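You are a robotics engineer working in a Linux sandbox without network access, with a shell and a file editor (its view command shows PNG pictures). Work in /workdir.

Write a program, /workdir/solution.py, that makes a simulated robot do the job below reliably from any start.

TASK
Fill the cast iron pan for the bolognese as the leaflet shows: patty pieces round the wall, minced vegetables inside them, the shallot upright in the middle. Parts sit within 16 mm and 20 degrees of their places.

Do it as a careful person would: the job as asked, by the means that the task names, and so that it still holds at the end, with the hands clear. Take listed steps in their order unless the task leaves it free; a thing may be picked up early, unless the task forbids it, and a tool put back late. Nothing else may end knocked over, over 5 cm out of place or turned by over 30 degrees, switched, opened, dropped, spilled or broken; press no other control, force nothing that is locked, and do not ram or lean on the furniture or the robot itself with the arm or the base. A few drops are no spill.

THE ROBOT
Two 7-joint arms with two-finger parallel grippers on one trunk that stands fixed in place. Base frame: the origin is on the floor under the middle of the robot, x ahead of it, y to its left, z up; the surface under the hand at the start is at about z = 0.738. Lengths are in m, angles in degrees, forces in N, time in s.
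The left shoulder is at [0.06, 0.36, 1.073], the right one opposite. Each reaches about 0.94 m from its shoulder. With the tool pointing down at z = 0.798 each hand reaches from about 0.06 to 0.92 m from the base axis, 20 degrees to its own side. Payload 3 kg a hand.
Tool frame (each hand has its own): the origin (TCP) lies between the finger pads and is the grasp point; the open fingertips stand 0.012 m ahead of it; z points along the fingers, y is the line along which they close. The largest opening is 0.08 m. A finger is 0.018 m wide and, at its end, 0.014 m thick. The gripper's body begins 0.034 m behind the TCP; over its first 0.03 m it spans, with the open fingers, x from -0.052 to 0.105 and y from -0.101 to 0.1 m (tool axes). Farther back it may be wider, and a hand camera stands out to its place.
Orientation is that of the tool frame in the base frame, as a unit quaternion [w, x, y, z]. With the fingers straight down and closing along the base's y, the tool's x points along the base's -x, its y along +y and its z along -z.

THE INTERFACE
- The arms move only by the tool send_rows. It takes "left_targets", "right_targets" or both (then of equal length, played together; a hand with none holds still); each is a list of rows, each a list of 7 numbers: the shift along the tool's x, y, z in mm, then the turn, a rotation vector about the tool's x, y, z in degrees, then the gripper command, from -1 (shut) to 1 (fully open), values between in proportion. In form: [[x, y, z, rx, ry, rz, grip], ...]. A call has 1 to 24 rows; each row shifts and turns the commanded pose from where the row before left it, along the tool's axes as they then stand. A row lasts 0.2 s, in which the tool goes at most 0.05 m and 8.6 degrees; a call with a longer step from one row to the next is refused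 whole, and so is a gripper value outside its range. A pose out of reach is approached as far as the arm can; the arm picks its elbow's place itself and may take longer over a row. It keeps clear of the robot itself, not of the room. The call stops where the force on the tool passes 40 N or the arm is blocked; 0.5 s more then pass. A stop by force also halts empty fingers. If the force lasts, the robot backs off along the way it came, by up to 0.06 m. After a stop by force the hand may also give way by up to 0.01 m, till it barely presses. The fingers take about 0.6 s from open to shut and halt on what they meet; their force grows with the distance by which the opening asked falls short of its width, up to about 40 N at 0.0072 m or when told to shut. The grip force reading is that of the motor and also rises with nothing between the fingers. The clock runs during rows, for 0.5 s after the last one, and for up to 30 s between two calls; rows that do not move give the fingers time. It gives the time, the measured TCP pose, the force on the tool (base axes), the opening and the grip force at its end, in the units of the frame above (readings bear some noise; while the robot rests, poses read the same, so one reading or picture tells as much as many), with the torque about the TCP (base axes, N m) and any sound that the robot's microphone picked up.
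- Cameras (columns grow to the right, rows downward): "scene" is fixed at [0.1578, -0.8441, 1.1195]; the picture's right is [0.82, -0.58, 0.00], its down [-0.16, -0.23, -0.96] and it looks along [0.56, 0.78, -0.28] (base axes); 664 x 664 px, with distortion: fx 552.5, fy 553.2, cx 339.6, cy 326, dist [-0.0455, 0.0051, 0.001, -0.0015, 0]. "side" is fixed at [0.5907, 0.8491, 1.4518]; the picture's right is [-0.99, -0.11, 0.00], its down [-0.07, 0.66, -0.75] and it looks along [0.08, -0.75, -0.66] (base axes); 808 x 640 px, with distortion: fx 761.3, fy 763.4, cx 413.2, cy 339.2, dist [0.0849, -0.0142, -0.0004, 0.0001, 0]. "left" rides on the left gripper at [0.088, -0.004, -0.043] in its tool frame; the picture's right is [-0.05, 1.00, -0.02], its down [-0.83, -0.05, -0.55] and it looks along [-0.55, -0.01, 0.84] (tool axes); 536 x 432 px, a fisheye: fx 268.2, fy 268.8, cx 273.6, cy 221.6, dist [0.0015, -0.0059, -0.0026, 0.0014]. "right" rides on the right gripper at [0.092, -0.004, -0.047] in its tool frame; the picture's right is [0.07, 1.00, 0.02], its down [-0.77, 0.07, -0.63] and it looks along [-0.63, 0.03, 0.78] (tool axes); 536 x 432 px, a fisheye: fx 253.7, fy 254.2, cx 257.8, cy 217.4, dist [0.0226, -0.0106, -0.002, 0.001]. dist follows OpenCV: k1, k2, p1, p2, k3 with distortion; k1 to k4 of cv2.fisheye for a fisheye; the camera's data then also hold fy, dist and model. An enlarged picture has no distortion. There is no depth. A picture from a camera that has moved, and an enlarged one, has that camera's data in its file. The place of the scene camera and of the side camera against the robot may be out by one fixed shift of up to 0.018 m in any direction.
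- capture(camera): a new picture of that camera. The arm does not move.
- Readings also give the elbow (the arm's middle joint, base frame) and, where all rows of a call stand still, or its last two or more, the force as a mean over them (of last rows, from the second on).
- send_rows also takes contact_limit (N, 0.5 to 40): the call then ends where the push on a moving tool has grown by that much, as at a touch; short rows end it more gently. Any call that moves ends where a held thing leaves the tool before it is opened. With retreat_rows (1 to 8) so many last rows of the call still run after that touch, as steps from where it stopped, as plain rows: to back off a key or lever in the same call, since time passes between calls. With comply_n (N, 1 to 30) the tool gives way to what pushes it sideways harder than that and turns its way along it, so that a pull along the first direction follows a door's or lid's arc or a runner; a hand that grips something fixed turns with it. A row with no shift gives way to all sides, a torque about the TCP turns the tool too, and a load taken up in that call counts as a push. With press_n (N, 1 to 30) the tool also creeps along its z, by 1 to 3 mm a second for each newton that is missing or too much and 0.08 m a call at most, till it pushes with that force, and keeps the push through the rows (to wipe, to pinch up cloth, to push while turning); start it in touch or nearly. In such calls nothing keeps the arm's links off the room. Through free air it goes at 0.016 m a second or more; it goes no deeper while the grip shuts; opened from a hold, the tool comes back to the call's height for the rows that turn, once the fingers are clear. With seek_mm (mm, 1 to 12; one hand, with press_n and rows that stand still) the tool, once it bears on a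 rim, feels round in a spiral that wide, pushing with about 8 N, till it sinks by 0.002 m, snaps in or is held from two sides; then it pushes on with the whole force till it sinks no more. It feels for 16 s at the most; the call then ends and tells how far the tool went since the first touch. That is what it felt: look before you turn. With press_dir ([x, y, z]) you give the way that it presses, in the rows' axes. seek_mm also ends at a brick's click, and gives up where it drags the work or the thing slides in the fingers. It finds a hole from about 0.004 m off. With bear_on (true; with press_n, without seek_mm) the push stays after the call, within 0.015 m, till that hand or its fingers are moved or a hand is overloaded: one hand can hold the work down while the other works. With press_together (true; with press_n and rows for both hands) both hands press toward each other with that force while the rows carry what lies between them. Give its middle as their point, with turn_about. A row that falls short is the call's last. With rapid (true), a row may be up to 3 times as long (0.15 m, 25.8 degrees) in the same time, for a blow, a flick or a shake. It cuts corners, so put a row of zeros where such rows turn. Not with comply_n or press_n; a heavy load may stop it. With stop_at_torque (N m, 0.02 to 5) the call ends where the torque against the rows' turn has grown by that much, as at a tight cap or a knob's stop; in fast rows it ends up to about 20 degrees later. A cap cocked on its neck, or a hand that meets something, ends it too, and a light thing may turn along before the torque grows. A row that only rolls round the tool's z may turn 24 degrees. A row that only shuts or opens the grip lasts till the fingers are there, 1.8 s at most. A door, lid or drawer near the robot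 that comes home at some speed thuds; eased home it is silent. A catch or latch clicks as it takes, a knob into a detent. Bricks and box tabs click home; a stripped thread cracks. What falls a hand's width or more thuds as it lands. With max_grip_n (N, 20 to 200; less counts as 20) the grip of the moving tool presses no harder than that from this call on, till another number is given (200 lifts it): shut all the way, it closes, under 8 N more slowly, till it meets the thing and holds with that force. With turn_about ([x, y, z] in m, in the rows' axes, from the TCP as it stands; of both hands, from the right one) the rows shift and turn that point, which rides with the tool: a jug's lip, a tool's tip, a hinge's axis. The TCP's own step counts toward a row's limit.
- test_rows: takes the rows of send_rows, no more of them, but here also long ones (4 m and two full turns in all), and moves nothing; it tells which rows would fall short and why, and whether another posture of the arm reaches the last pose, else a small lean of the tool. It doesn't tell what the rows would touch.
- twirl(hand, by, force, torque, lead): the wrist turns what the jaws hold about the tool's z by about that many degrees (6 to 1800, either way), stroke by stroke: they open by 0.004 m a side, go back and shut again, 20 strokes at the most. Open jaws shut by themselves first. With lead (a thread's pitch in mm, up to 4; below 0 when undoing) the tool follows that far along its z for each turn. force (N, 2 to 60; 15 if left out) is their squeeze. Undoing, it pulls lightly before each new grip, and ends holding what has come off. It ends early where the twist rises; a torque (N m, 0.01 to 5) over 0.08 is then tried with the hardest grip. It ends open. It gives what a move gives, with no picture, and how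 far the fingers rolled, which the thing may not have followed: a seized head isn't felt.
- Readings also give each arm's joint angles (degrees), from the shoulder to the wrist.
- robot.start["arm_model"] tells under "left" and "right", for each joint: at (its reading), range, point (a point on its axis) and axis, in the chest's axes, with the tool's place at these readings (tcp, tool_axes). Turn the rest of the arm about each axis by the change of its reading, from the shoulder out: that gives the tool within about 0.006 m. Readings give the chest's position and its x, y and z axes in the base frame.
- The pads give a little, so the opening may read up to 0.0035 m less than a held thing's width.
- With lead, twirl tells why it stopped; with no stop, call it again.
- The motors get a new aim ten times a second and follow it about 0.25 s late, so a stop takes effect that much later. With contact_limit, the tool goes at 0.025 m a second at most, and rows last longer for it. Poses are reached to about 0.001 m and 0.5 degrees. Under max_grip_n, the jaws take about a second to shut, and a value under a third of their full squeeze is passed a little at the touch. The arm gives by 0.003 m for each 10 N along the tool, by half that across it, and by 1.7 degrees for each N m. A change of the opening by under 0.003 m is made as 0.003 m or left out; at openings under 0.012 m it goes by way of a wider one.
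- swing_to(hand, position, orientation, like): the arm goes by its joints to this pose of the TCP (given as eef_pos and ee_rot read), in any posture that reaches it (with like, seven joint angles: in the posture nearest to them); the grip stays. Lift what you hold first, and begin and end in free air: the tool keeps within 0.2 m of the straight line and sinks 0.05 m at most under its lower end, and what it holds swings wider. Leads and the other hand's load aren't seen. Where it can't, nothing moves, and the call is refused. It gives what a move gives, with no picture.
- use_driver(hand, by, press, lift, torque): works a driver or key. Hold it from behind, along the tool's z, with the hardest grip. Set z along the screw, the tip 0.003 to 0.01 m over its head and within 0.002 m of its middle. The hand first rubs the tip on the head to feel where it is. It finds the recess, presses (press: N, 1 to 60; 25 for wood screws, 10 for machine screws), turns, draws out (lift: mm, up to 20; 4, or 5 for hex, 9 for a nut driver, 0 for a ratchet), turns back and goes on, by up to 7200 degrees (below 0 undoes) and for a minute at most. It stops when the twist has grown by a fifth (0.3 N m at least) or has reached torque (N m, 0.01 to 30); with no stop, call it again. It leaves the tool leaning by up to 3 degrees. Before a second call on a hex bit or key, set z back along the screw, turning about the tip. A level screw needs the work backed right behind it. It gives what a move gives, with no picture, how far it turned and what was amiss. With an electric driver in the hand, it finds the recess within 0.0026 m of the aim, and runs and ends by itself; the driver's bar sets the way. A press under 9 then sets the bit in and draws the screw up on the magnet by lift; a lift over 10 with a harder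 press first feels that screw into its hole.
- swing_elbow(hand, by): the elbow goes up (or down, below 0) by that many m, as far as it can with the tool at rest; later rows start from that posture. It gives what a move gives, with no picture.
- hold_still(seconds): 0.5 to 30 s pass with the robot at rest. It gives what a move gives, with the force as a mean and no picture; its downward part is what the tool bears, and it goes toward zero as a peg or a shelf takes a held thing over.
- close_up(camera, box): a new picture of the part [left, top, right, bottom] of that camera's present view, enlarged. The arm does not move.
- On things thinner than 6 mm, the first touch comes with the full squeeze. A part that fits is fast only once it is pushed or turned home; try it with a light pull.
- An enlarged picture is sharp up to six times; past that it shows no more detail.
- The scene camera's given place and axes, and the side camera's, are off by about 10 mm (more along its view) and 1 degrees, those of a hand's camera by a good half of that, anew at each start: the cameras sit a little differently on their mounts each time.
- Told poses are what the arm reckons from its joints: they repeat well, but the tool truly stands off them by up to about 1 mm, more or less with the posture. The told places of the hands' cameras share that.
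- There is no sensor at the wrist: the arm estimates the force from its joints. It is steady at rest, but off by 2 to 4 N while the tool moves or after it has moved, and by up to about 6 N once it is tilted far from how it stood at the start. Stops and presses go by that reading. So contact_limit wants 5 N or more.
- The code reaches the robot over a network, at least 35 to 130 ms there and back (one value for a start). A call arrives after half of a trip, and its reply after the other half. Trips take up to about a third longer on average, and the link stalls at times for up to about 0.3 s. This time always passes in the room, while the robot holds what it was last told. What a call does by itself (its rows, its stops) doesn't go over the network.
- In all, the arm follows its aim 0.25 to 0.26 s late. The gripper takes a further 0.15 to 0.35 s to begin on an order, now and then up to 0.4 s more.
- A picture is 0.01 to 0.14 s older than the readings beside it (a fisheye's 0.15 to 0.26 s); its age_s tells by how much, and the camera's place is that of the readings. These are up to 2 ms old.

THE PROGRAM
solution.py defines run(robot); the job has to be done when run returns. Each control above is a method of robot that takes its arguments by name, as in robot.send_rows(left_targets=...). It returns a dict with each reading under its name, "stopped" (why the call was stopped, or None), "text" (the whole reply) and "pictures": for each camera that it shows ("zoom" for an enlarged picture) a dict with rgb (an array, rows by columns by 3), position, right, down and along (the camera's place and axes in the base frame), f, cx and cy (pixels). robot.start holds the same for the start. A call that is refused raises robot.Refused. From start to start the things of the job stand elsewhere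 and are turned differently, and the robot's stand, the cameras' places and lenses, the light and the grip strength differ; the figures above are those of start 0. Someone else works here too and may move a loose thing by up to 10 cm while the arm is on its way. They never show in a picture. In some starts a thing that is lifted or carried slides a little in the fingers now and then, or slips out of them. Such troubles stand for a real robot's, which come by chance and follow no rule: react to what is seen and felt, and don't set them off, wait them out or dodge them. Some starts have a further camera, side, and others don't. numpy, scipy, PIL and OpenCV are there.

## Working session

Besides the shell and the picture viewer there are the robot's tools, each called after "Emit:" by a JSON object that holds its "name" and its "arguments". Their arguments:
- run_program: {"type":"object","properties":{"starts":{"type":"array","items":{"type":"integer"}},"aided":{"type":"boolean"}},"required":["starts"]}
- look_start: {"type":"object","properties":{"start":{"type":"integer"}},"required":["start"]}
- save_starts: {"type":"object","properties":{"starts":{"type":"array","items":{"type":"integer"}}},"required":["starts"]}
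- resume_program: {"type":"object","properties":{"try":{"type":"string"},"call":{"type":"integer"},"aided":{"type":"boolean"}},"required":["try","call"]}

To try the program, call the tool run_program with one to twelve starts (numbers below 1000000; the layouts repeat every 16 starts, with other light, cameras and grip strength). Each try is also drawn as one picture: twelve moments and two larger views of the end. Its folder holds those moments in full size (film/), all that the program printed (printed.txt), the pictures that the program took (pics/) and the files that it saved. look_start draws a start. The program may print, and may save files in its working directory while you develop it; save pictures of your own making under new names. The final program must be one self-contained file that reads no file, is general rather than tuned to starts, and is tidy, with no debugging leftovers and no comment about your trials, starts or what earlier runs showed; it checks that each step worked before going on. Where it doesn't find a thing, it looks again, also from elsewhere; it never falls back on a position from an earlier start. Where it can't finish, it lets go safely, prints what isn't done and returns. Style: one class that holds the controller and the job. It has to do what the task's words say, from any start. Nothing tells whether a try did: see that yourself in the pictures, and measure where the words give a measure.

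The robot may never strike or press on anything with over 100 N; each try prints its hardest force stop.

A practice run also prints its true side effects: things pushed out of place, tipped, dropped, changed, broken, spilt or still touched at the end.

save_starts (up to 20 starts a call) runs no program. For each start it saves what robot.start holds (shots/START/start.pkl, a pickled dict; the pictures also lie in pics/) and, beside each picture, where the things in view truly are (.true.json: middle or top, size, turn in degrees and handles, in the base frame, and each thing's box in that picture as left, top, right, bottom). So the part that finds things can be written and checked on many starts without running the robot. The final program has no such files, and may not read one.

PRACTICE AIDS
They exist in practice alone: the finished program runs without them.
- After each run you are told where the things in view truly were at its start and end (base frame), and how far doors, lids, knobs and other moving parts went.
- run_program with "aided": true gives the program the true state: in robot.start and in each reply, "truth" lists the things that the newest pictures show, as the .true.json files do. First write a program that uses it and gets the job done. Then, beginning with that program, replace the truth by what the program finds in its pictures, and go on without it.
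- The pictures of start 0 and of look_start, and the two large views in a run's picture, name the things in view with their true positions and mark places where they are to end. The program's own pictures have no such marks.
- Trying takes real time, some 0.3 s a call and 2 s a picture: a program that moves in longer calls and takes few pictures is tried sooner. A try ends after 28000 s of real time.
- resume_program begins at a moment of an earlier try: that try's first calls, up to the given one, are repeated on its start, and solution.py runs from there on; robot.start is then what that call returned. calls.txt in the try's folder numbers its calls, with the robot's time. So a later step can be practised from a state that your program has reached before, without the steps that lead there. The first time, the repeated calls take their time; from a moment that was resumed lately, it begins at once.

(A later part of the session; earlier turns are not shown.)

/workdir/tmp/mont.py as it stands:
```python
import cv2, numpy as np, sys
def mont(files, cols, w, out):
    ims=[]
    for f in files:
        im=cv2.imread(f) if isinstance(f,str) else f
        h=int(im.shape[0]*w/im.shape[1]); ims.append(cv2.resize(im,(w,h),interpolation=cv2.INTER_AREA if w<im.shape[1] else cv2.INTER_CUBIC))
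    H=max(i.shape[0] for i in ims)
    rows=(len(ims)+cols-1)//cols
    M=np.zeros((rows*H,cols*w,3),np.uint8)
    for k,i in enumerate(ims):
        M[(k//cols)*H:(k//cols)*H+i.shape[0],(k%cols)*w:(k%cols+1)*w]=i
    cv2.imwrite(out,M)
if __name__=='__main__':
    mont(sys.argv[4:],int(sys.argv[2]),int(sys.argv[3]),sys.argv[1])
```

View /workdir/tmp/a.png

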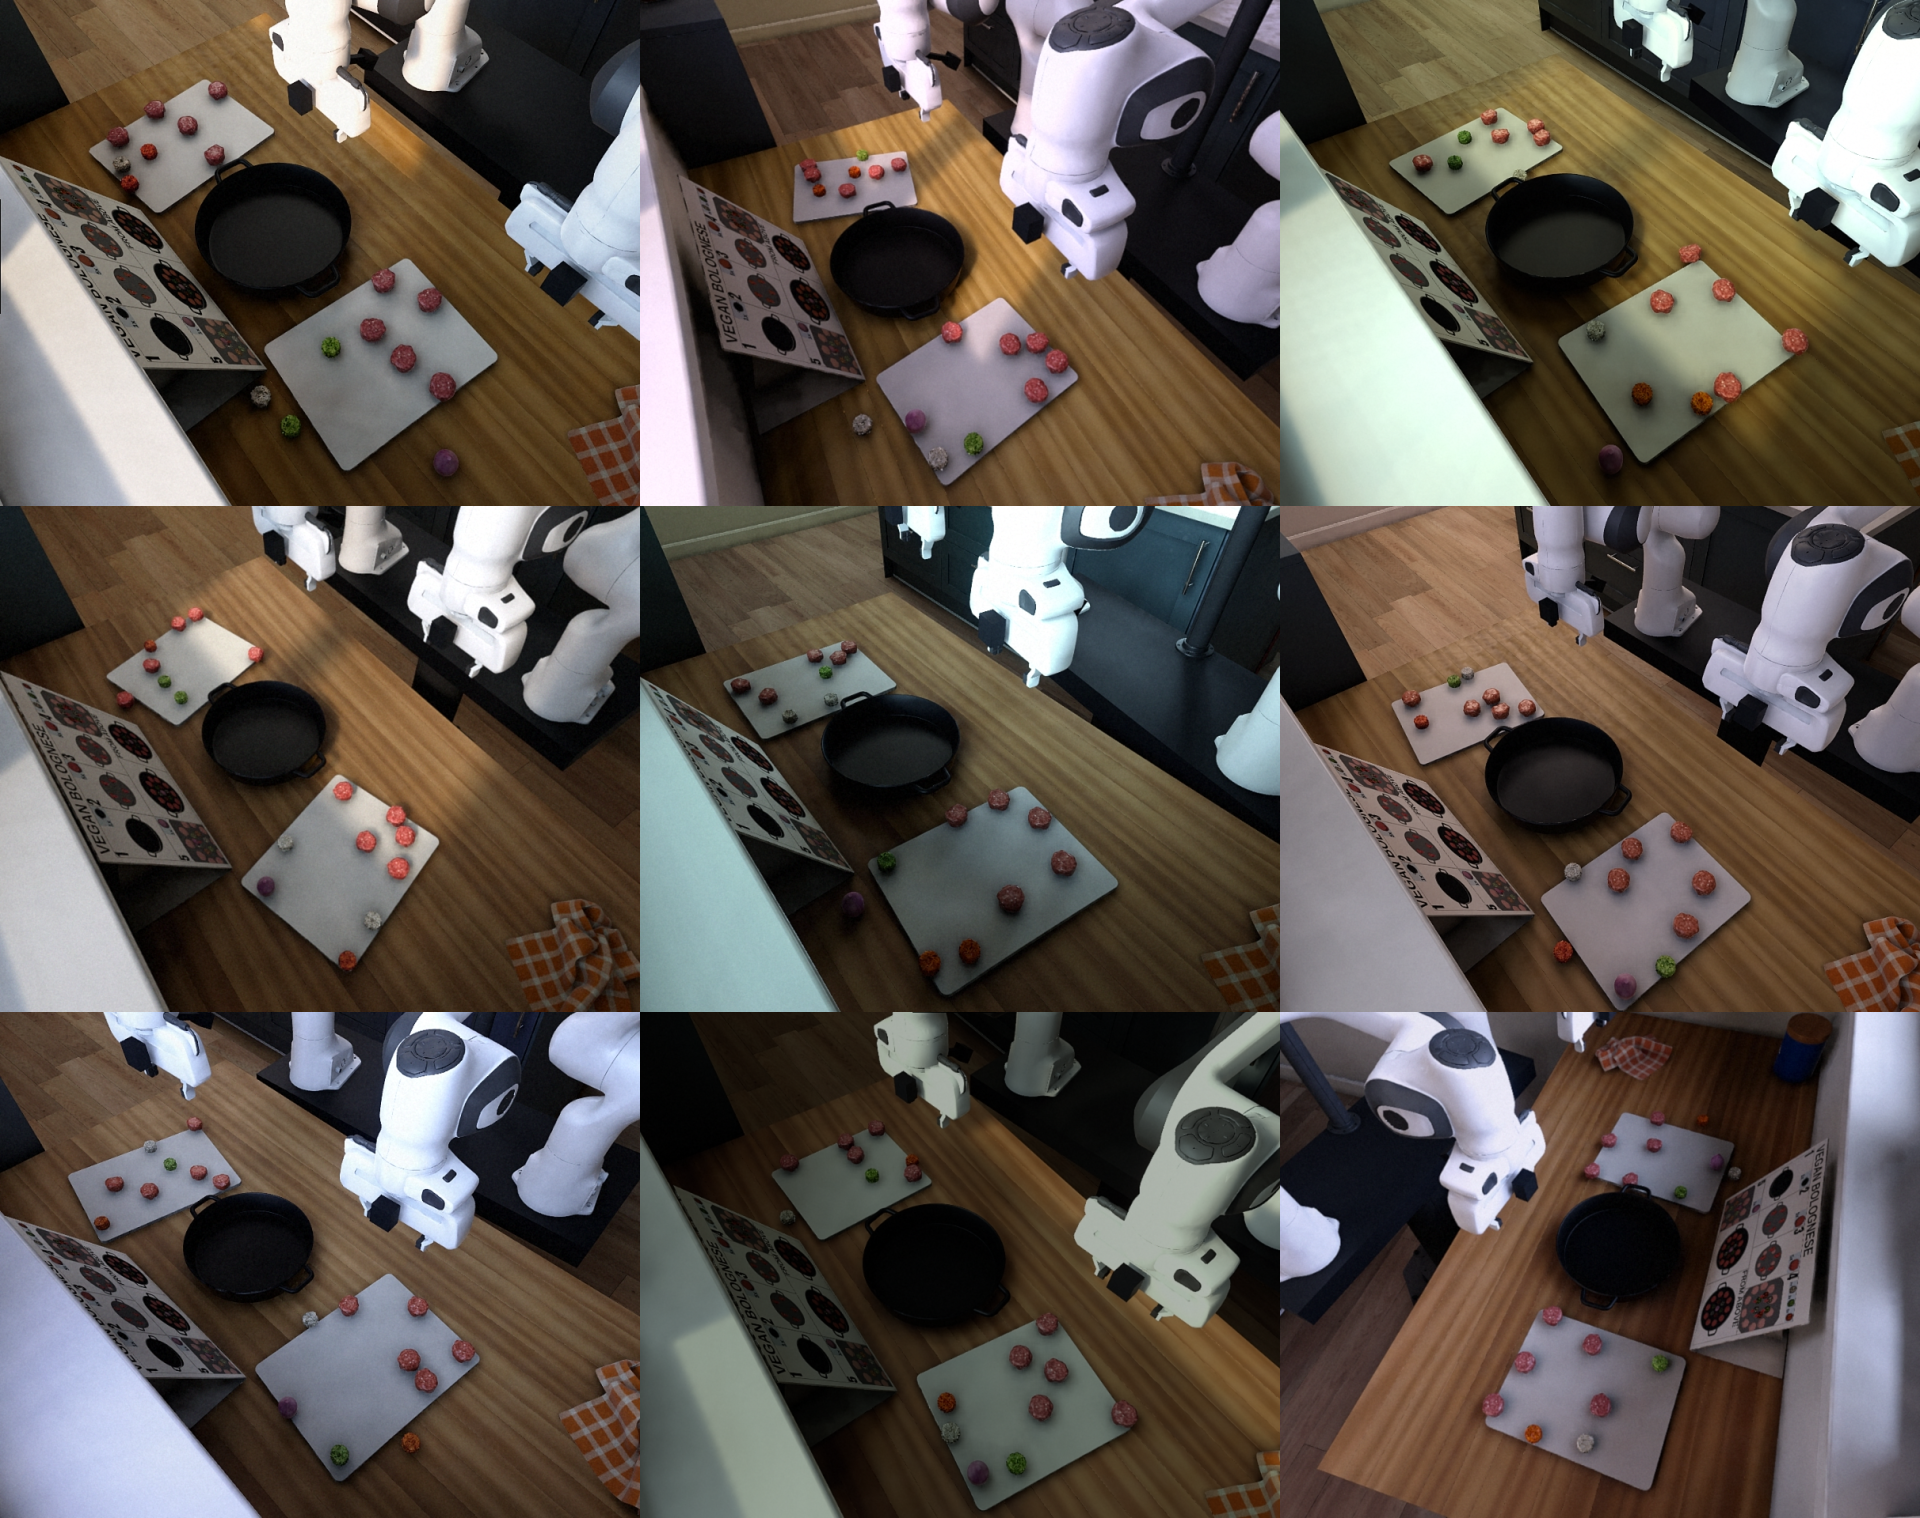

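View /workdir/tmp/b.png

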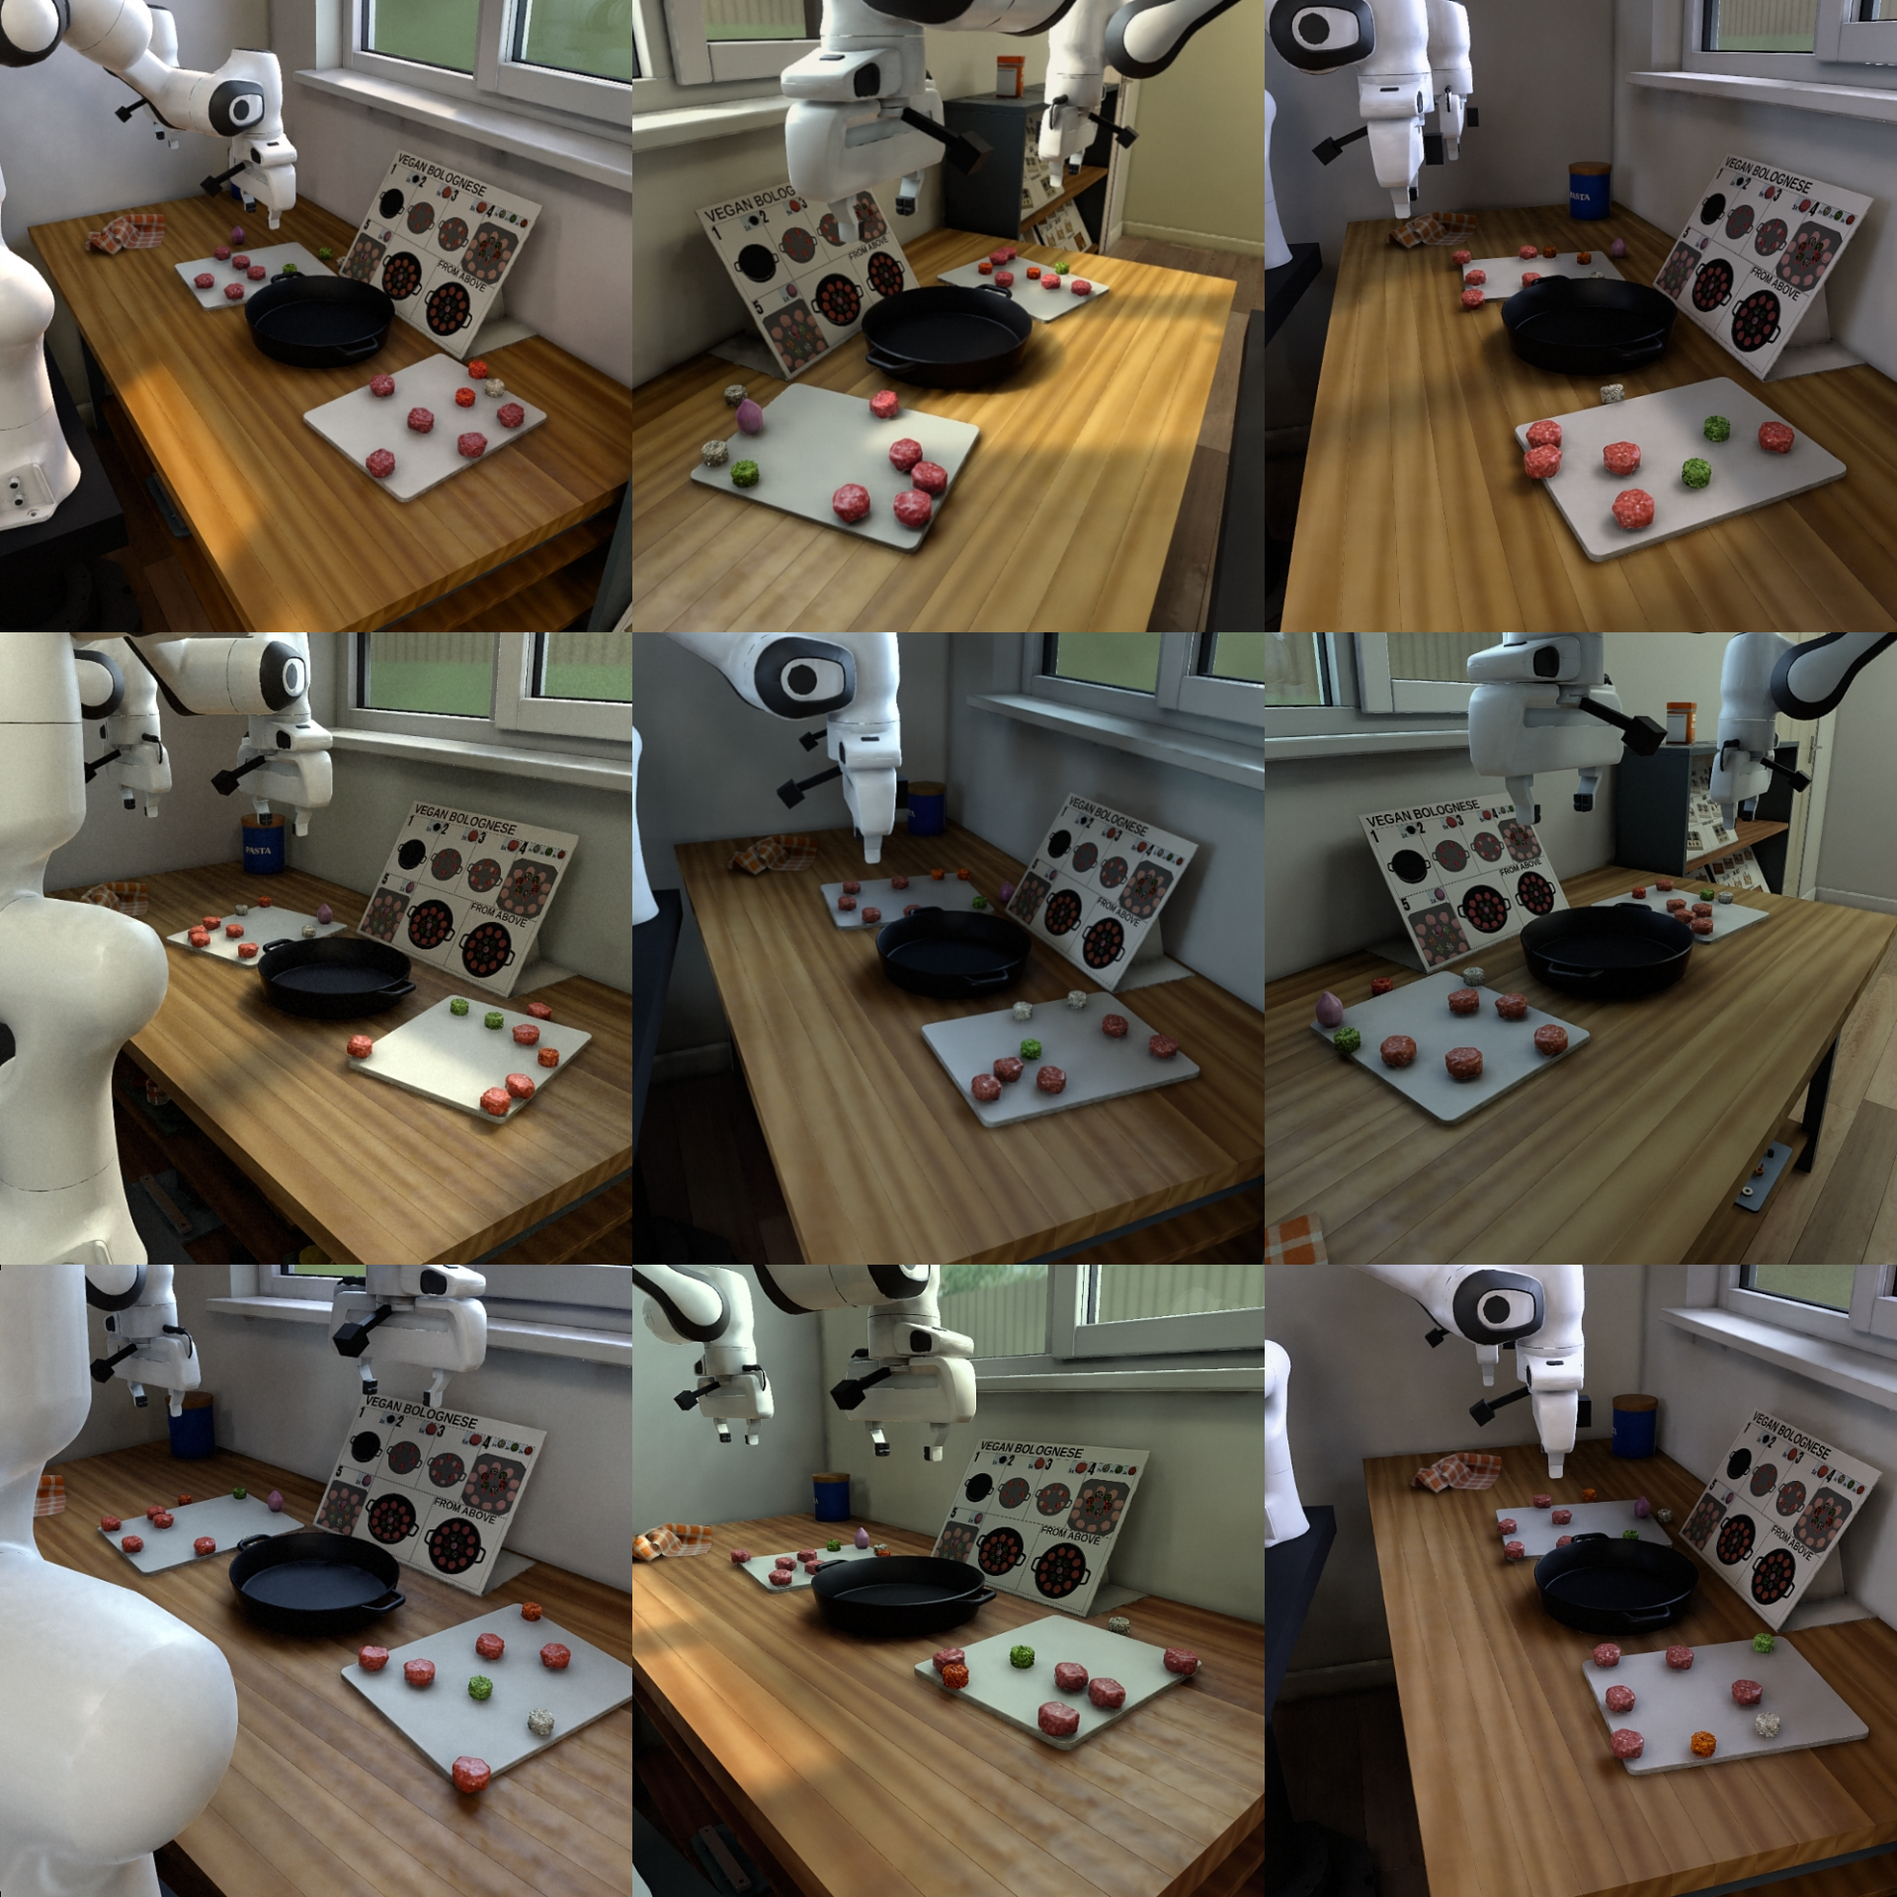

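```bash
cd /workdir && cat > solution.py <<'E'
import numpy as np, cv2, pickle
from scipy.spatial.transform import Rotation as Rot

def quat(q): return Rot.from_quat([q[1],q[2],q[3],q[0]])
DOWN=quat([0,0,1,0])
class C:
    def __init__(s,robot):
        s.r=robot; s.s=robot.start
    def pose(s,h): return np.array(s.s[h+'_eef_pos']),quat(s.s[h+'_ee_rot'])
    def move(s,h,p,R,g=1,**kw):
        p0,R0=s.pose(h)
        rv=(R0.inv()*R).as_rotvec()
        n=int(max(1,np.ceil(np.linalg.norm(p-p0)/0.045),np.ceil(np.degrees(np.linalg.norm(rv))/8)))
        rows=[]
        for i in range(n):
            Ri=R0*Rot.from_rotvec(rv*i/n)
            rows.append([*(Ri.inv().apply((p-p0)/n)*1000).tolist(),*np.degrees(rv/n).tolist(),g])
        s.s=s.r.send_rows(**{h+'_targets':rows},**kw)
        print(h,np.round(p,4),s.s[h+'_eef_pos'],s.s['stopped'],s.s['time'],list(s.s['pictures']))
def run(robot):
    c=C(robot)
    T=robot.start['truth']
    print(T)
    things=T['things'] if isinstance(T,dict) else T
    pan=[t for t in things if 'pan' in t['name']][0]['centre']
    c.move('left',np.array([0.5,0.4,1.05]),DOWN)
    c.move('right',np.array([0.72,pan[1],1.05]),Rot.from_euler('y',-25,degrees=True)*DOWN)
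    print(c.s['text'])
    out=[robot.capture(camera='right')]
    print(out[0]['text'])
    for b in ([130,60,410,280],[150,70,290,190],[260,70,400,190],[150,160,290,280],[260,160,400,280]):
        out.append(robot.close_up(camera='right',box=b))
    print(out[-1]['text'])
    print({k:(v if k!='rgb' else v.shape) for k,v in out[-1]['pictures']['zoom'].items()})
E
```

```text
(no output)
```

Emit:
{"name": "run_program", "arguments": {"starts": [0], "aided": true}}

```text
start 0: the program ran to its end; ended at 3 s after 8 calls; force stops 0; side effects: none; picture: runs/002_start0/film.png
truly, at the start (base frame, m): cast iron pan middle [0.706, 0.001, 0.768], turned -88.0 degrees; patty piece middle [0.676, -0.286, 0.76], turned 136.0 degrees; patty piece middle [0.632, 0.413, 0.755], turned -105.0 degrees; patty piece middle [0.55, -0.251, 0.76], turned -131.0 degrees; patty piece middle [0.641, 0.331, 0.76], turned 45.0 degrees; patty piece middle [0.822, -0.355, 0.76], turned 151.0 degrees; patty piece middle [0.624, 0.263, 0.76], turned -9.0 degrees; patty piece middle [0.783, -0.475, 0.75], turned -161.0 degrees; patty piece middle [0.739, 0.45, 0.76], turned 69.0 degrees; patty piece middle [0.682, -0.412, 0.76], turned -92.0 degrees; patty piece middle [0.731, 0.291, 0.76], turned -134.0 degrees; minced carrot portion middle [0.684, -0.232, 0.759], turned -32.0 degrees; minced celery portion middle [0.915, 0.314, 0.759], turned -111.0 degrees; minced onion portion middle [0.607, -0.419, 0.759], turned -65.0 degrees; minced carrot portion middle [0.923, 0.416, 0.754], turned 1.0 degrees; minced celery portion middle [0.838, 0.167, 0.753], turned 89.0 degrees
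truly, at the end (base frame, m): cast iron pan middle [0.706, 0.001, 0.768], turned -88.0 degrees; patty piece middle [0.676, -0.286, 0.76], turned 136.0 degrees; patty piece middle [0.632, 0.413, 0.755], turned -105.0 degrees; patty piece middle [0.55, -0.251, 0.76], turned -131.0 degrees; patty piece middle [0.641, 0.331, 0.76], turned 45.0 degrees; patty piece middle [0.822, -0.355, 0.76], turned 151.0 degrees; patty piece middle [0.624, 0.263, 0.76], turned -9.0 degrees; patty piece middle [0.783, -0.475, 0.75], turned -161.0 degrees; patty piece middle [0.739, 0.45, 0.76], turned 69.0 degrees; patty piece middle [0.682, -0.412, 0.76], turned -92.0 degrees; patty piece middle [0.731, 0.291, 0.76], turned -134.0 degrees; minced carrot portion middle [0.684, -0.232, 0.759], turned -32.0 degrees; minced celery portion middle [0.915, 0.314, 0.759], turned -111.0 degrees; minced onion portion middle [0.607, -0.419, 0.759], turned -65.0 degrees; minced carrot portion middle [0.923, 0.416, 0.754], turned 1.0 degrees; minced celery portion middle [0.838, 0.167, 0.753], turned 89.0 degrees
 0.75], 'size': [0.043, 0.043, 0.024], 'yaw': -161.0, 'tilt': 0, 'foot_top_z': [0.737, 0.762]}, {'name': 'patty piece', 'centre': [0.739, 0.45, 0.76], 'size': [0.043, 0.043, 0.024], 'yaw': 69.0, 'tilt': 0, 'foot_top_z': [0.748, 0.772]}, {'name': 'patty piece', 'centre': [0.682, -0.412, 0.76], 'size': [0.043, 0.043, 0.024], 'yaw': -92.0, 'tilt': 0, 'foot_top_z': [0.748, 0.772]}, {'name': 'patty piece', 'centre': [0.731, 0.291, 0.76], 'size': [0.043, 0.043, 0.024], 'yaw': -134.0, 'tilt': 0, 'foot_top_z': [0.748, 0.772]}, {'name': 'minced carrot portion', 'centre': [0.684, -0.232, 0.759], 'size': [0.032, 0.032, 0.022], 'yaw': -32.0, 'tilt': 0, 'foot_top_z': [0.748, 0.77]}, {'name': 'minced celery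 portion', 'centre': [0.915, 0.314, 0.759], 'size': [0.032, 0.032, 0.022], 'yaw': -111.0, 'tilt': 0, 'foot_top_z': [0.748, 0.77]}, {'name': 'minced onion portion', 'centre': [0.607, -0.419, 0.759], 'size': [0.032, 0.032, 0.022], 'yaw': -65.0, 'tilt': 0, 'foot_top_z': [0.748, 0.77]}, {'name': 'minced carrot portion', 'centre': [0.923, 0.416, 0.754], 'size': [0.032, 0.032, 0.022], 'yaw': 1.0, 'tilt': 29, 'foot_top_z': [0.735, 0.774]}, {'name': 'minced celery portion', 'centre': [0.838, 0.167, 0.753], 'size': [0.032, 0.032, 0.022], 'yaw': 89.0, 'tilt': 23, 'foot_top_z': [0.735, 0.771]}]
left [0.5  0.4  1.05] [0.4991, 0.4, 1.0504] None 1.0 []
right [7.20e-01 1.00e-03 1.05e+00] [0.7204, 0.0007, 1.0498] None 2.4 []
time: 2.4
left_eef_pos: [0.4995, 0.3997, 1.05]
left_ee_rot: [0.001, 0.0, 1.0, 0.0]
left_force: [1.1, 1.2, -0.6]
left_torque: [-0.13, -0.04, -0.07]
left_gripper_width: 0.08
left_finger_force: 0.1
left_joint angles: [-1.2, -16.9, -3.9, 140.3, -1.4, 56.6, -4.1]
left_elbow: [0.0458, 0.3651, 1.399]
right_eef_pos: [0.7204, 0.0007, 1.0498]
right_ee_rot: [0.217, 0.001, 0.976, 0.0]
right_force: [0.6, 0.5, 1.9]
right_torque: [0.03, 0.17, -0.15]
right_gripper_width: 0.08
right_finger_force: 0.1
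right_joint angles: [30.1, 27.1, 0.4, 90.8, -19.2, 41.7, 42.7]
right_elbow: [0.2481, -0.2499, 1.3172]
right joints allow a turn about the tool's z of: [110.0, -270.0]
chest position: [-0.0, -0.0003, 1.073]
chest axes: [[1.0, 0.0, -0.0001], [0.0, 1.0, 0.0003], [0.0001, -0.0003, 1.0]]
taken
3.36 times; it has an f, cx and cy of its own
{'position': array([ 0.6159, -0.0053,  1.0535]), 'right': array([-0.0574,  0.997 , -0.0525]), 'down': array([0.4321, 0.0722, 0.8989]), 'along': array([ 0.9   ,  0.0289, -0.435 ]), 'f': 852.4, 'cx': -7.5, 'cy': 257.5, 'age_s': 0.23, 'rgb': (536, 536, 3)}
```

```bash
cd /workdir && ls -R runs/002_start0 | head -60; cat runs/002_start0/calls.txt; python3 tmp/mont.py tmp/a.png 3 640 $(ls runs/002_start0/pics/*.png | grep -v 000_)
```

```text
runs/002_start0:
calls.txt
film
film.png
pics
printed.txt
solution.py

runs/002_start0/film:
00_0s.png
01_0s.png
02_0s.png
03_0s.png
04_0s.png
05_0s.png
06_3s.png
07_3s.png
08_3s.png
09_3s.png
10_3s.png
11_3s.png

runs/002_start0/pics:
000_left.json
000_left.png
000_right.json
000_right.png
000_scene.json
000_scene.png
000_side.json
000_side.png
003_right.json
003_right.png
004_zoom.json
004_zoom.png
005_zoom.json
005_zoom.png
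006_zoom.json
006_zoom.png
007_zoom.json
007_zoom.png
008_zoom.json
008_zoom.png
1 1.0 s send_rows
2 2.4 s send_rows
3 2.4 s capture
4 2.5 s close_up
5 2.6 s close_up
6 2.6 s close_up
7 2.7 s close_up
8 2.8 s close_up
```

View /workdir/tmp/a.png

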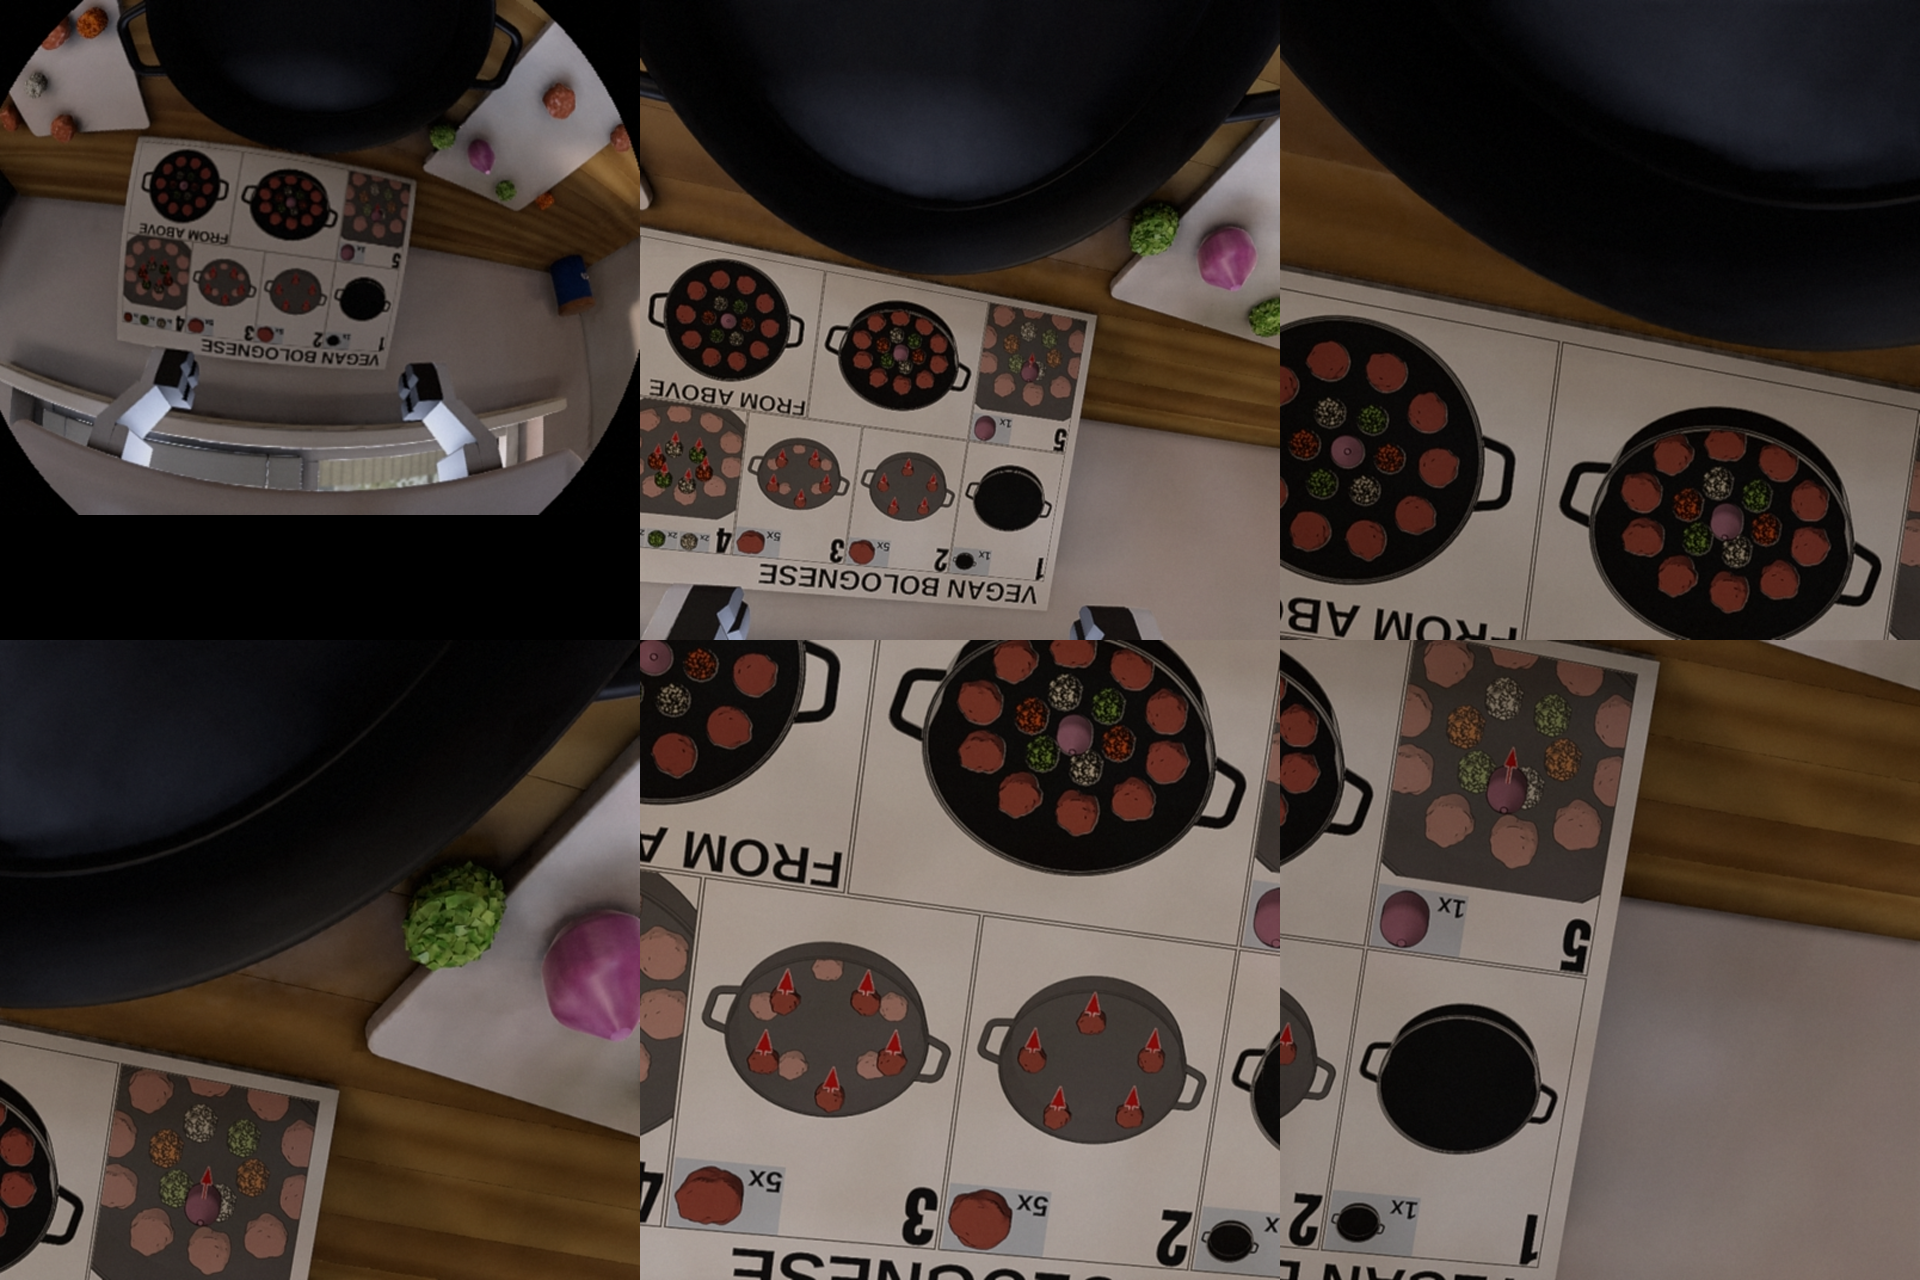

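View /workdir/runs/002_start0/film.png

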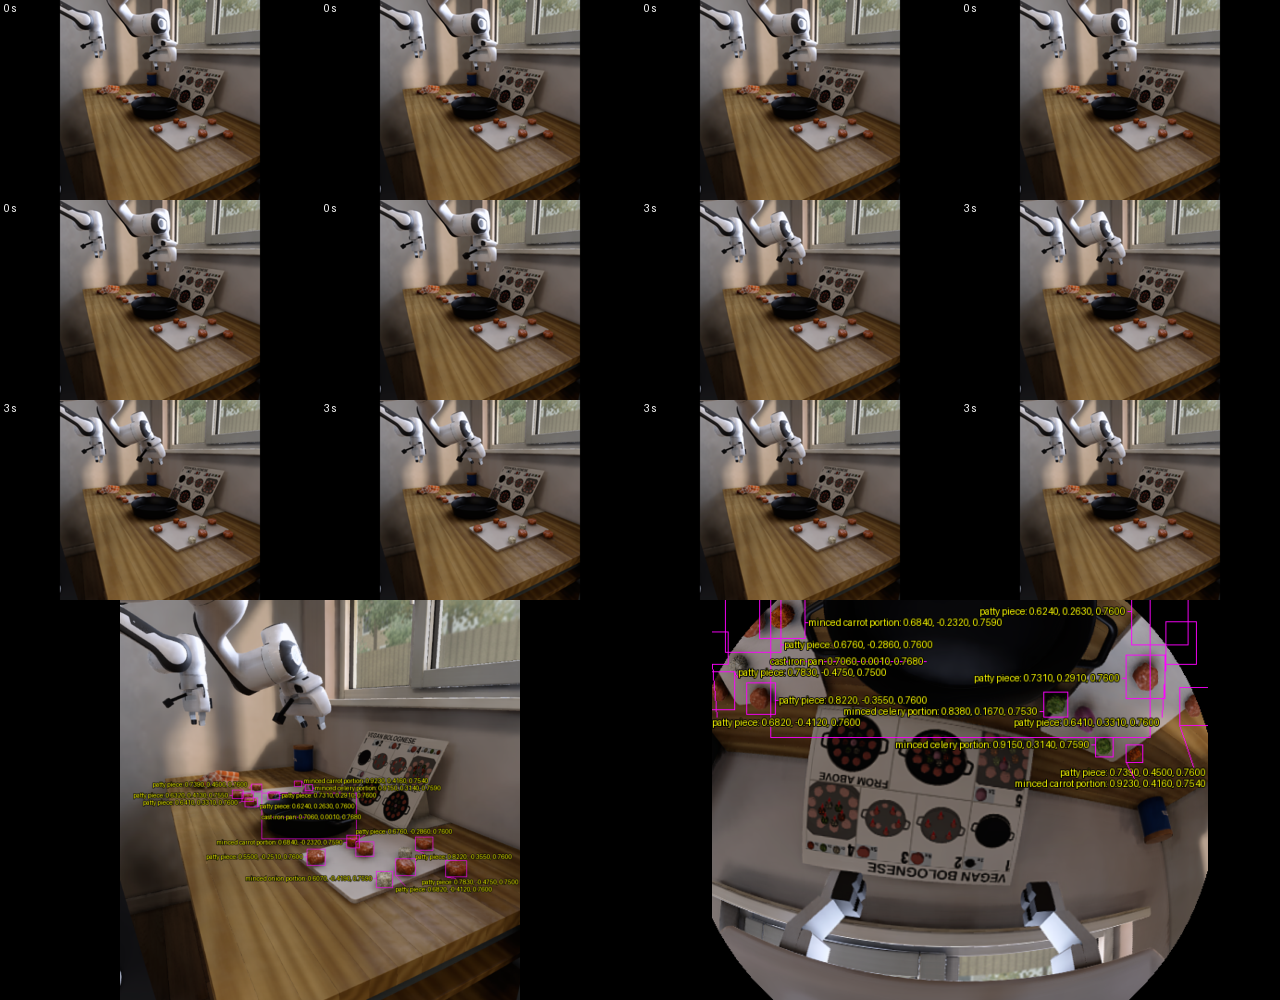

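Emit:
{"name": "save_starts", "arguments": {"starts": [16,17,18,19,32,33,48,1000]}}

```text
shots/16: start.pkl, pics/000_scene.true.json, pics/000_right.true.json, pics/000_left.true.json, pics/000_side.true.json
shots/17: start.pkl, pics/000_scene.true.json, pics/000_right.true.json, pics/000_left.true.json, pics/000_side.true.json
shots/18: start.pkl, pics/000_scene.true.json, pics/000_right.true.json, pics/000_left.true.json, pics/000_side.true.json
shots/19: start.pkl, pics/000_scene.true.json, pics/000_right.true.json, pics/000_left.true.json, pics/000_side.true.json
shots/32: start.pkl, pics/000_scene.true.json, pics/000_right.true.json, pics/000_left.true.json, pics/000_side.true.json
shots/33: start.pkl, pics/000_scene.true.json, pics/000_right.true.json, pics/000_left.true.json, pics/000_side.true.json
shots/48: start.pkl, pics/000_scene.true.json, pics/000_right.true.json, pics/000_left.true.json, pics/000_side.true.json
shots/1000: start.pkl, pics/000_scene.true.json, pics/000_right.true.json, pics/000_left.true.json, pics/000_side.true.json
```

```bash
cd /workdir && python3 - <<'E'
import json,pickle,numpy as np
def truth(s):
    d=pickle.load(open(f'shots/{s}/start.pkl','rb'))
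    T={}
    for c in d['pictures']:
        for t in json.load(open(f'shots/{s}/pics/000_{c}.true.json'))['things']:
            T[(t['name'],tuple(t['centre']))]=t
    return d,list(T.values())
for s in [0,16,32,48,1,17,33,8,1000]:
    d,T=truth(s)
    print(s,list(d['pictures']),[(t['centre'],t['yaw']) for t in T[:3]],T[0]['size'])
for s in range(16):
    d,T=truth(s)
    P=np.array([t['centre'] for t in T[1:]]); R=np.array([t['size'][0]/2 for t in T[1:]])
    D=np.linalg.norm(P[:,None,:2]-P[None,:,:2],axis=2)-R[:,None]-R[None]+np.eye(len(P))
    sh=np.hypot(P[:,0]-0.06,np.abs(P[:,1])-0.36)
    pan=np.array(T[0]['centre'])
    print(s,'gap %.3f'%D.min(),'reach',np.sort(sh)[-3:].round(3),'pan gap',np.sort(np.linalg.norm(P[:,:2]-pan[:2],axis=1)-T[0]['size'][1]/2)[:2].round(3),'tilts',[t['tilt'] for t in T if t['tilt']], 'x',P[:,0].min(),P[:,0].max(),'dy',(P[:,1].min()-pan[1]).round(2),(P[:,1].max()-pan[1]).round(2),'panL %.2f R %.2f'%(np.hypot(pan[0]-.06,pan[1]-.36),np.hypot(pan[0]-.06,pan[1]+.36)))
E
```

```text
0 ['scene', 'right', 'left', 'side'] [([0.706, 0.001, 0.768], -88.0), ([0.676, -0.286, 0.76], 136.0), ([0.632, 0.413, 0.755], -105.0)] [0.372, 0.298, 0.062]
16 ['scene', 'right', 'left', 'side'] [([0.706, 0.001, 0.768], -88.0), ([0.676, -0.286, 0.76], 136.0), ([0.632, 0.413, 0.755], -105.0)] [0.372, 0.298, 0.062]
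32 ['scene', 'right', 'left', 'side'] [([0.706, 0.001, 0.768], -88.0), ([0.676, -0.286, 0.76], 136.0), ([0.632, 0.413, 0.755], -105.0)] [0.372, 0.298, 0.062]
48 ['scene', 'right', 'left', 'side'] [([0.706, 0.001, 0.768], -88.0), ([0.676, -0.286, 0.76], 136.0), ([0.632, 0.413, 0.755], -105.0)] [0.372, 0.298, 0.062]
1 ['scene', 'right', 'left', 'side'] [([0.658, -0.194, 0.777], -94.0), ([0.525, -0.611, 0.768], 64.0), ([0.565, 0.025, 0.768], -136.0)] [0.376, 0.301, 0.062]
17 ['scene', 'right', 'left', 'side'] [([0.658, -0.194, 0.777], -94.0), ([0.525, -0.611, 0.768], 64.0), ([0.565, 0.025, 0.768], -136.0)] [0.376, 0.301, 0.062]
33 ['scene', 'right', 'left', 'side'] [([0.658, -0.194, 0.777], -94.0), ([0.525, -0.611, 0.768], 64.0), ([0.565, 0.025, 0.768], -136.0)] [0.376, 0.301, 0.062]
8 ['scene', 'right', 'left', 'side'] [([0.683, -0.066, 0.769], -84.0), ([0.543, -0.299, 0.761], 41.0), ([0.655, 0.384, 0.761], -82.0)] [0.359, 0.287, 0.06]
1000 ['scene', 'right', 'left', 'side'] [([0.683, -0.066, 0.769], -84.0), ([0.543, -0.299, 0.761], 41.0), ([0.654, 0.384, 0.761], -82.0)] [0.359, 0.287, 0.06]
0 gap 0.017 reach [0.802 0.856 0.865] pan gap [0.063 0.085] tilts [21, 29, 23] x 0.55 0.923 dy -0.48 0.45 panL 0.74 R 0.74
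1 gap 0.028 reach [0.771 0.772 0.834] pan gap [0.087 0.1  ] tilts [] x 0.525 0.861 dy -0.45 0.43 panL 0.82 R 0.62
2 gap 0.003 reach [0.664 0.67  0.701] pan gap [0.072 0.151] tilts [] x 0.49 0.761 dy -0.44 0.42 panL 0.72 R 0.65
3 gap 0.006 reach [0.755 0.79  0.855] pan gap [0.064 0.106] tilts [21, 26] x 0.524 0.905 dy -0.44 0.42 panL 0.85 R 0.71
4 gap 0.009 reach [0.745 0.796 0.834] pan gap [0.091 0.099] tilts [] x 0.561 0.887 dy -0.45 0.48 panL 0.70 R 0.74
5 gap 0.016 reach [0.742 0.789 0.831] pan gap [0.082 0.082] tilts [] x 0.514 0.891 dy -0.4 0.44 panL 0.71 R 0.70
6 gap 0.012 reach [0.757 0.761 0.882] pan gap [0.083 0.096] tilts [] x 0.597 0.924 dy -0.45 0.44 panL 0.78 R 0.67
7 gap 0.006 reach [0.679 0.73  0.766] pan gap [0.08  0.113] tilts [] x 0.442 0.826 dy -0.41 0.47 panL 0.70 R 0.66
8 gap 0.007 reach [0.767 0.789 0.826] pan gap [0.113 0.118] tilts [] x 0.504 0.862 dy -0.46 0.45 panL 0.75 R 0.69
9 gap 0.037 reach [0.788 0.8   0.865] pan gap [0.068 0.082] tilts [] x 0.551 0.919 dy -0.44 0.5 panL 0.78 R 0.73
10 gap 0.002 reach [0.705 0.805 0.823] pan gap [0.082 0.083] tilts [] x 0.469 0.864 dy -0.42 0.43 panL 0.76 R 0.69
11 gap 0.020 reach [0.798 0.811 0.832] pan gap [0.066 0.1  ] tilts [] x 0.529 0.889 dy -0.44 0.45 panL 0.76 R 0.72
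12 gap 0.014 reach [0.78  0.805 0.809] pan gap [0.072 0.08 ] tilts [19] x 0.553 0.864 dy -0.44 0.41 panL 0.82 R 0.66
13 gap 0.017 reach [0.734 0.762 0.783] pan gap [0.104 0.107] tilts [] x 0.479 0.842 dy -0.44 0.4 panL 0.73 R 0.67
14 gap 0.019 reach [0.707 0.76  0.846] pan gap [0.084 0.088] tilts [] x 0.588 0.906 dy -0.45 0.48 panL 0.80 R 0.72
15 gap 0.014 reach [0.778 0.825 0.829] pan gap [0.105 0.119] tilts [23] x 0.547 0.889 dy -0.42 0.49 panL 0.73 R 0.73
```

```bash
cd /workdir && cat > solution.py <<'E'
import numpy as np, cv2, pickle
from scipy.spatial.transform import Rotation as Rot

def quat(q): return Rot.from_quat([q[1],q[2],q[3],q[0]])
DOWN=quat([0,0,1,0])
def ori(yaw,lean=0): return Rot.from_euler('z',yaw,degrees=True)*DOWN*Rot.from_euler('y',lean,degrees=True)
class C:
    def __init__(s,robot):
        s.r=robot; s.s=robot.start; s.log=[]
    def pose(s,h): return np.array(s.s[h+'_eef_pos']),quat(s.s[h+'_ee_rot'])
    def move(s,h,p,R,g=1,**kw):
        p=np.array(p)
        p0,R0=s.pose(h)
        rv=(R0.inv()*R).as_rotvec()
        n=int(max(1,np.ceil(np.linalg.norm(p-p0)/0.045),np.ceil(np.degrees(np.linalg.norm(rv))/8)))
        rows=[]
        for i in range(n):
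            Ri=R0*Rot.from_rotvec(rv*i/n)
            rows.append([*(Ri.inv().apply((p-p0)/n)*1000).tolist(),*np.degrees(rv/n).tolist(),g])
        rows+=[[0,0,0,0,0,0,g]]*3
        s.s=s.r.send_rows(**{h+'_targets':rows},**kw)
        e=np.linalg.norm(s.pose(h)[0]-p)
        if e>0.003 or s.s['stopped']: print(h,np.round(p,3),s.s[h+'_eef_pos'],s.s['stopped'])
    def shot(s,h,tag,box=None):
        o=s.r.capture(camera=h)['pictures'][h] if box is None else s.r.close_up(camera=h,box=box)['pictures']['zoom']
        s.log.append(dict(hand=h,tag=tag,zoom=box is not None,pic=o,state={k:v for k,v in s.s.items() if k not in('pictures','text')}))
def run(robot):
    c=C(robot)
    things=robot.start['truth']
    pan=[t for t in things if 'pan' in t['name']][0]['centre']
    c.move('left',[0.45,0.4,1.05],DOWN)
    c.move('right',[0.45,-0.4,1.05],DOWN)
    for h,sg in (('right',-1),('left',1)):
        yb=pan[1]+sg*0.34
        views=[((0.58,pan[1]+sg*0.12,1.05),-sg*20,10),((0.62,yb,1.05),0,20),((0.60,yb+sg*0.08,1.0),sg*60,10),((0.72,yb,0.98),0,0),((0.70,yb,1.03),-sg*90,20),((0.70,yb-sg*0.08,1.0),-sg*180,35),((0.62,yb,1.0),-sg*180,10)]
        for i,(p,y,l) in enumerate(views):
            c.move(h,p,ori(y,l))
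            c.shot(h,f'v{i}')
            c.shot(h,f'v{i}',[110,0,426,316])
        c.move(h,(0.62,yb,1.05),ori(-sg*90,10))
        if h=='right':
            c.move(h,(0.62,pan[1]-0.05,1.05),ori(0,20))
            c.shot(h,'pan'); c.shot(h,'pan',[110,0,426,316])
            c.move(h,[0.72,pan[1]-0.05,1.05],ori(0,-20))
            c.shot(h,'leaf'); c.shot(h,'leaf',[140,80,400,340])
        c.move(h,[0.45,sg*0.4,1.05],DOWN)
    pickle.dump(dict(log=c.log,truth=things,start={k:v for k,v in robot.start.items()}),open('data.pkl','wb'))
E
```

```text
(no output)
```

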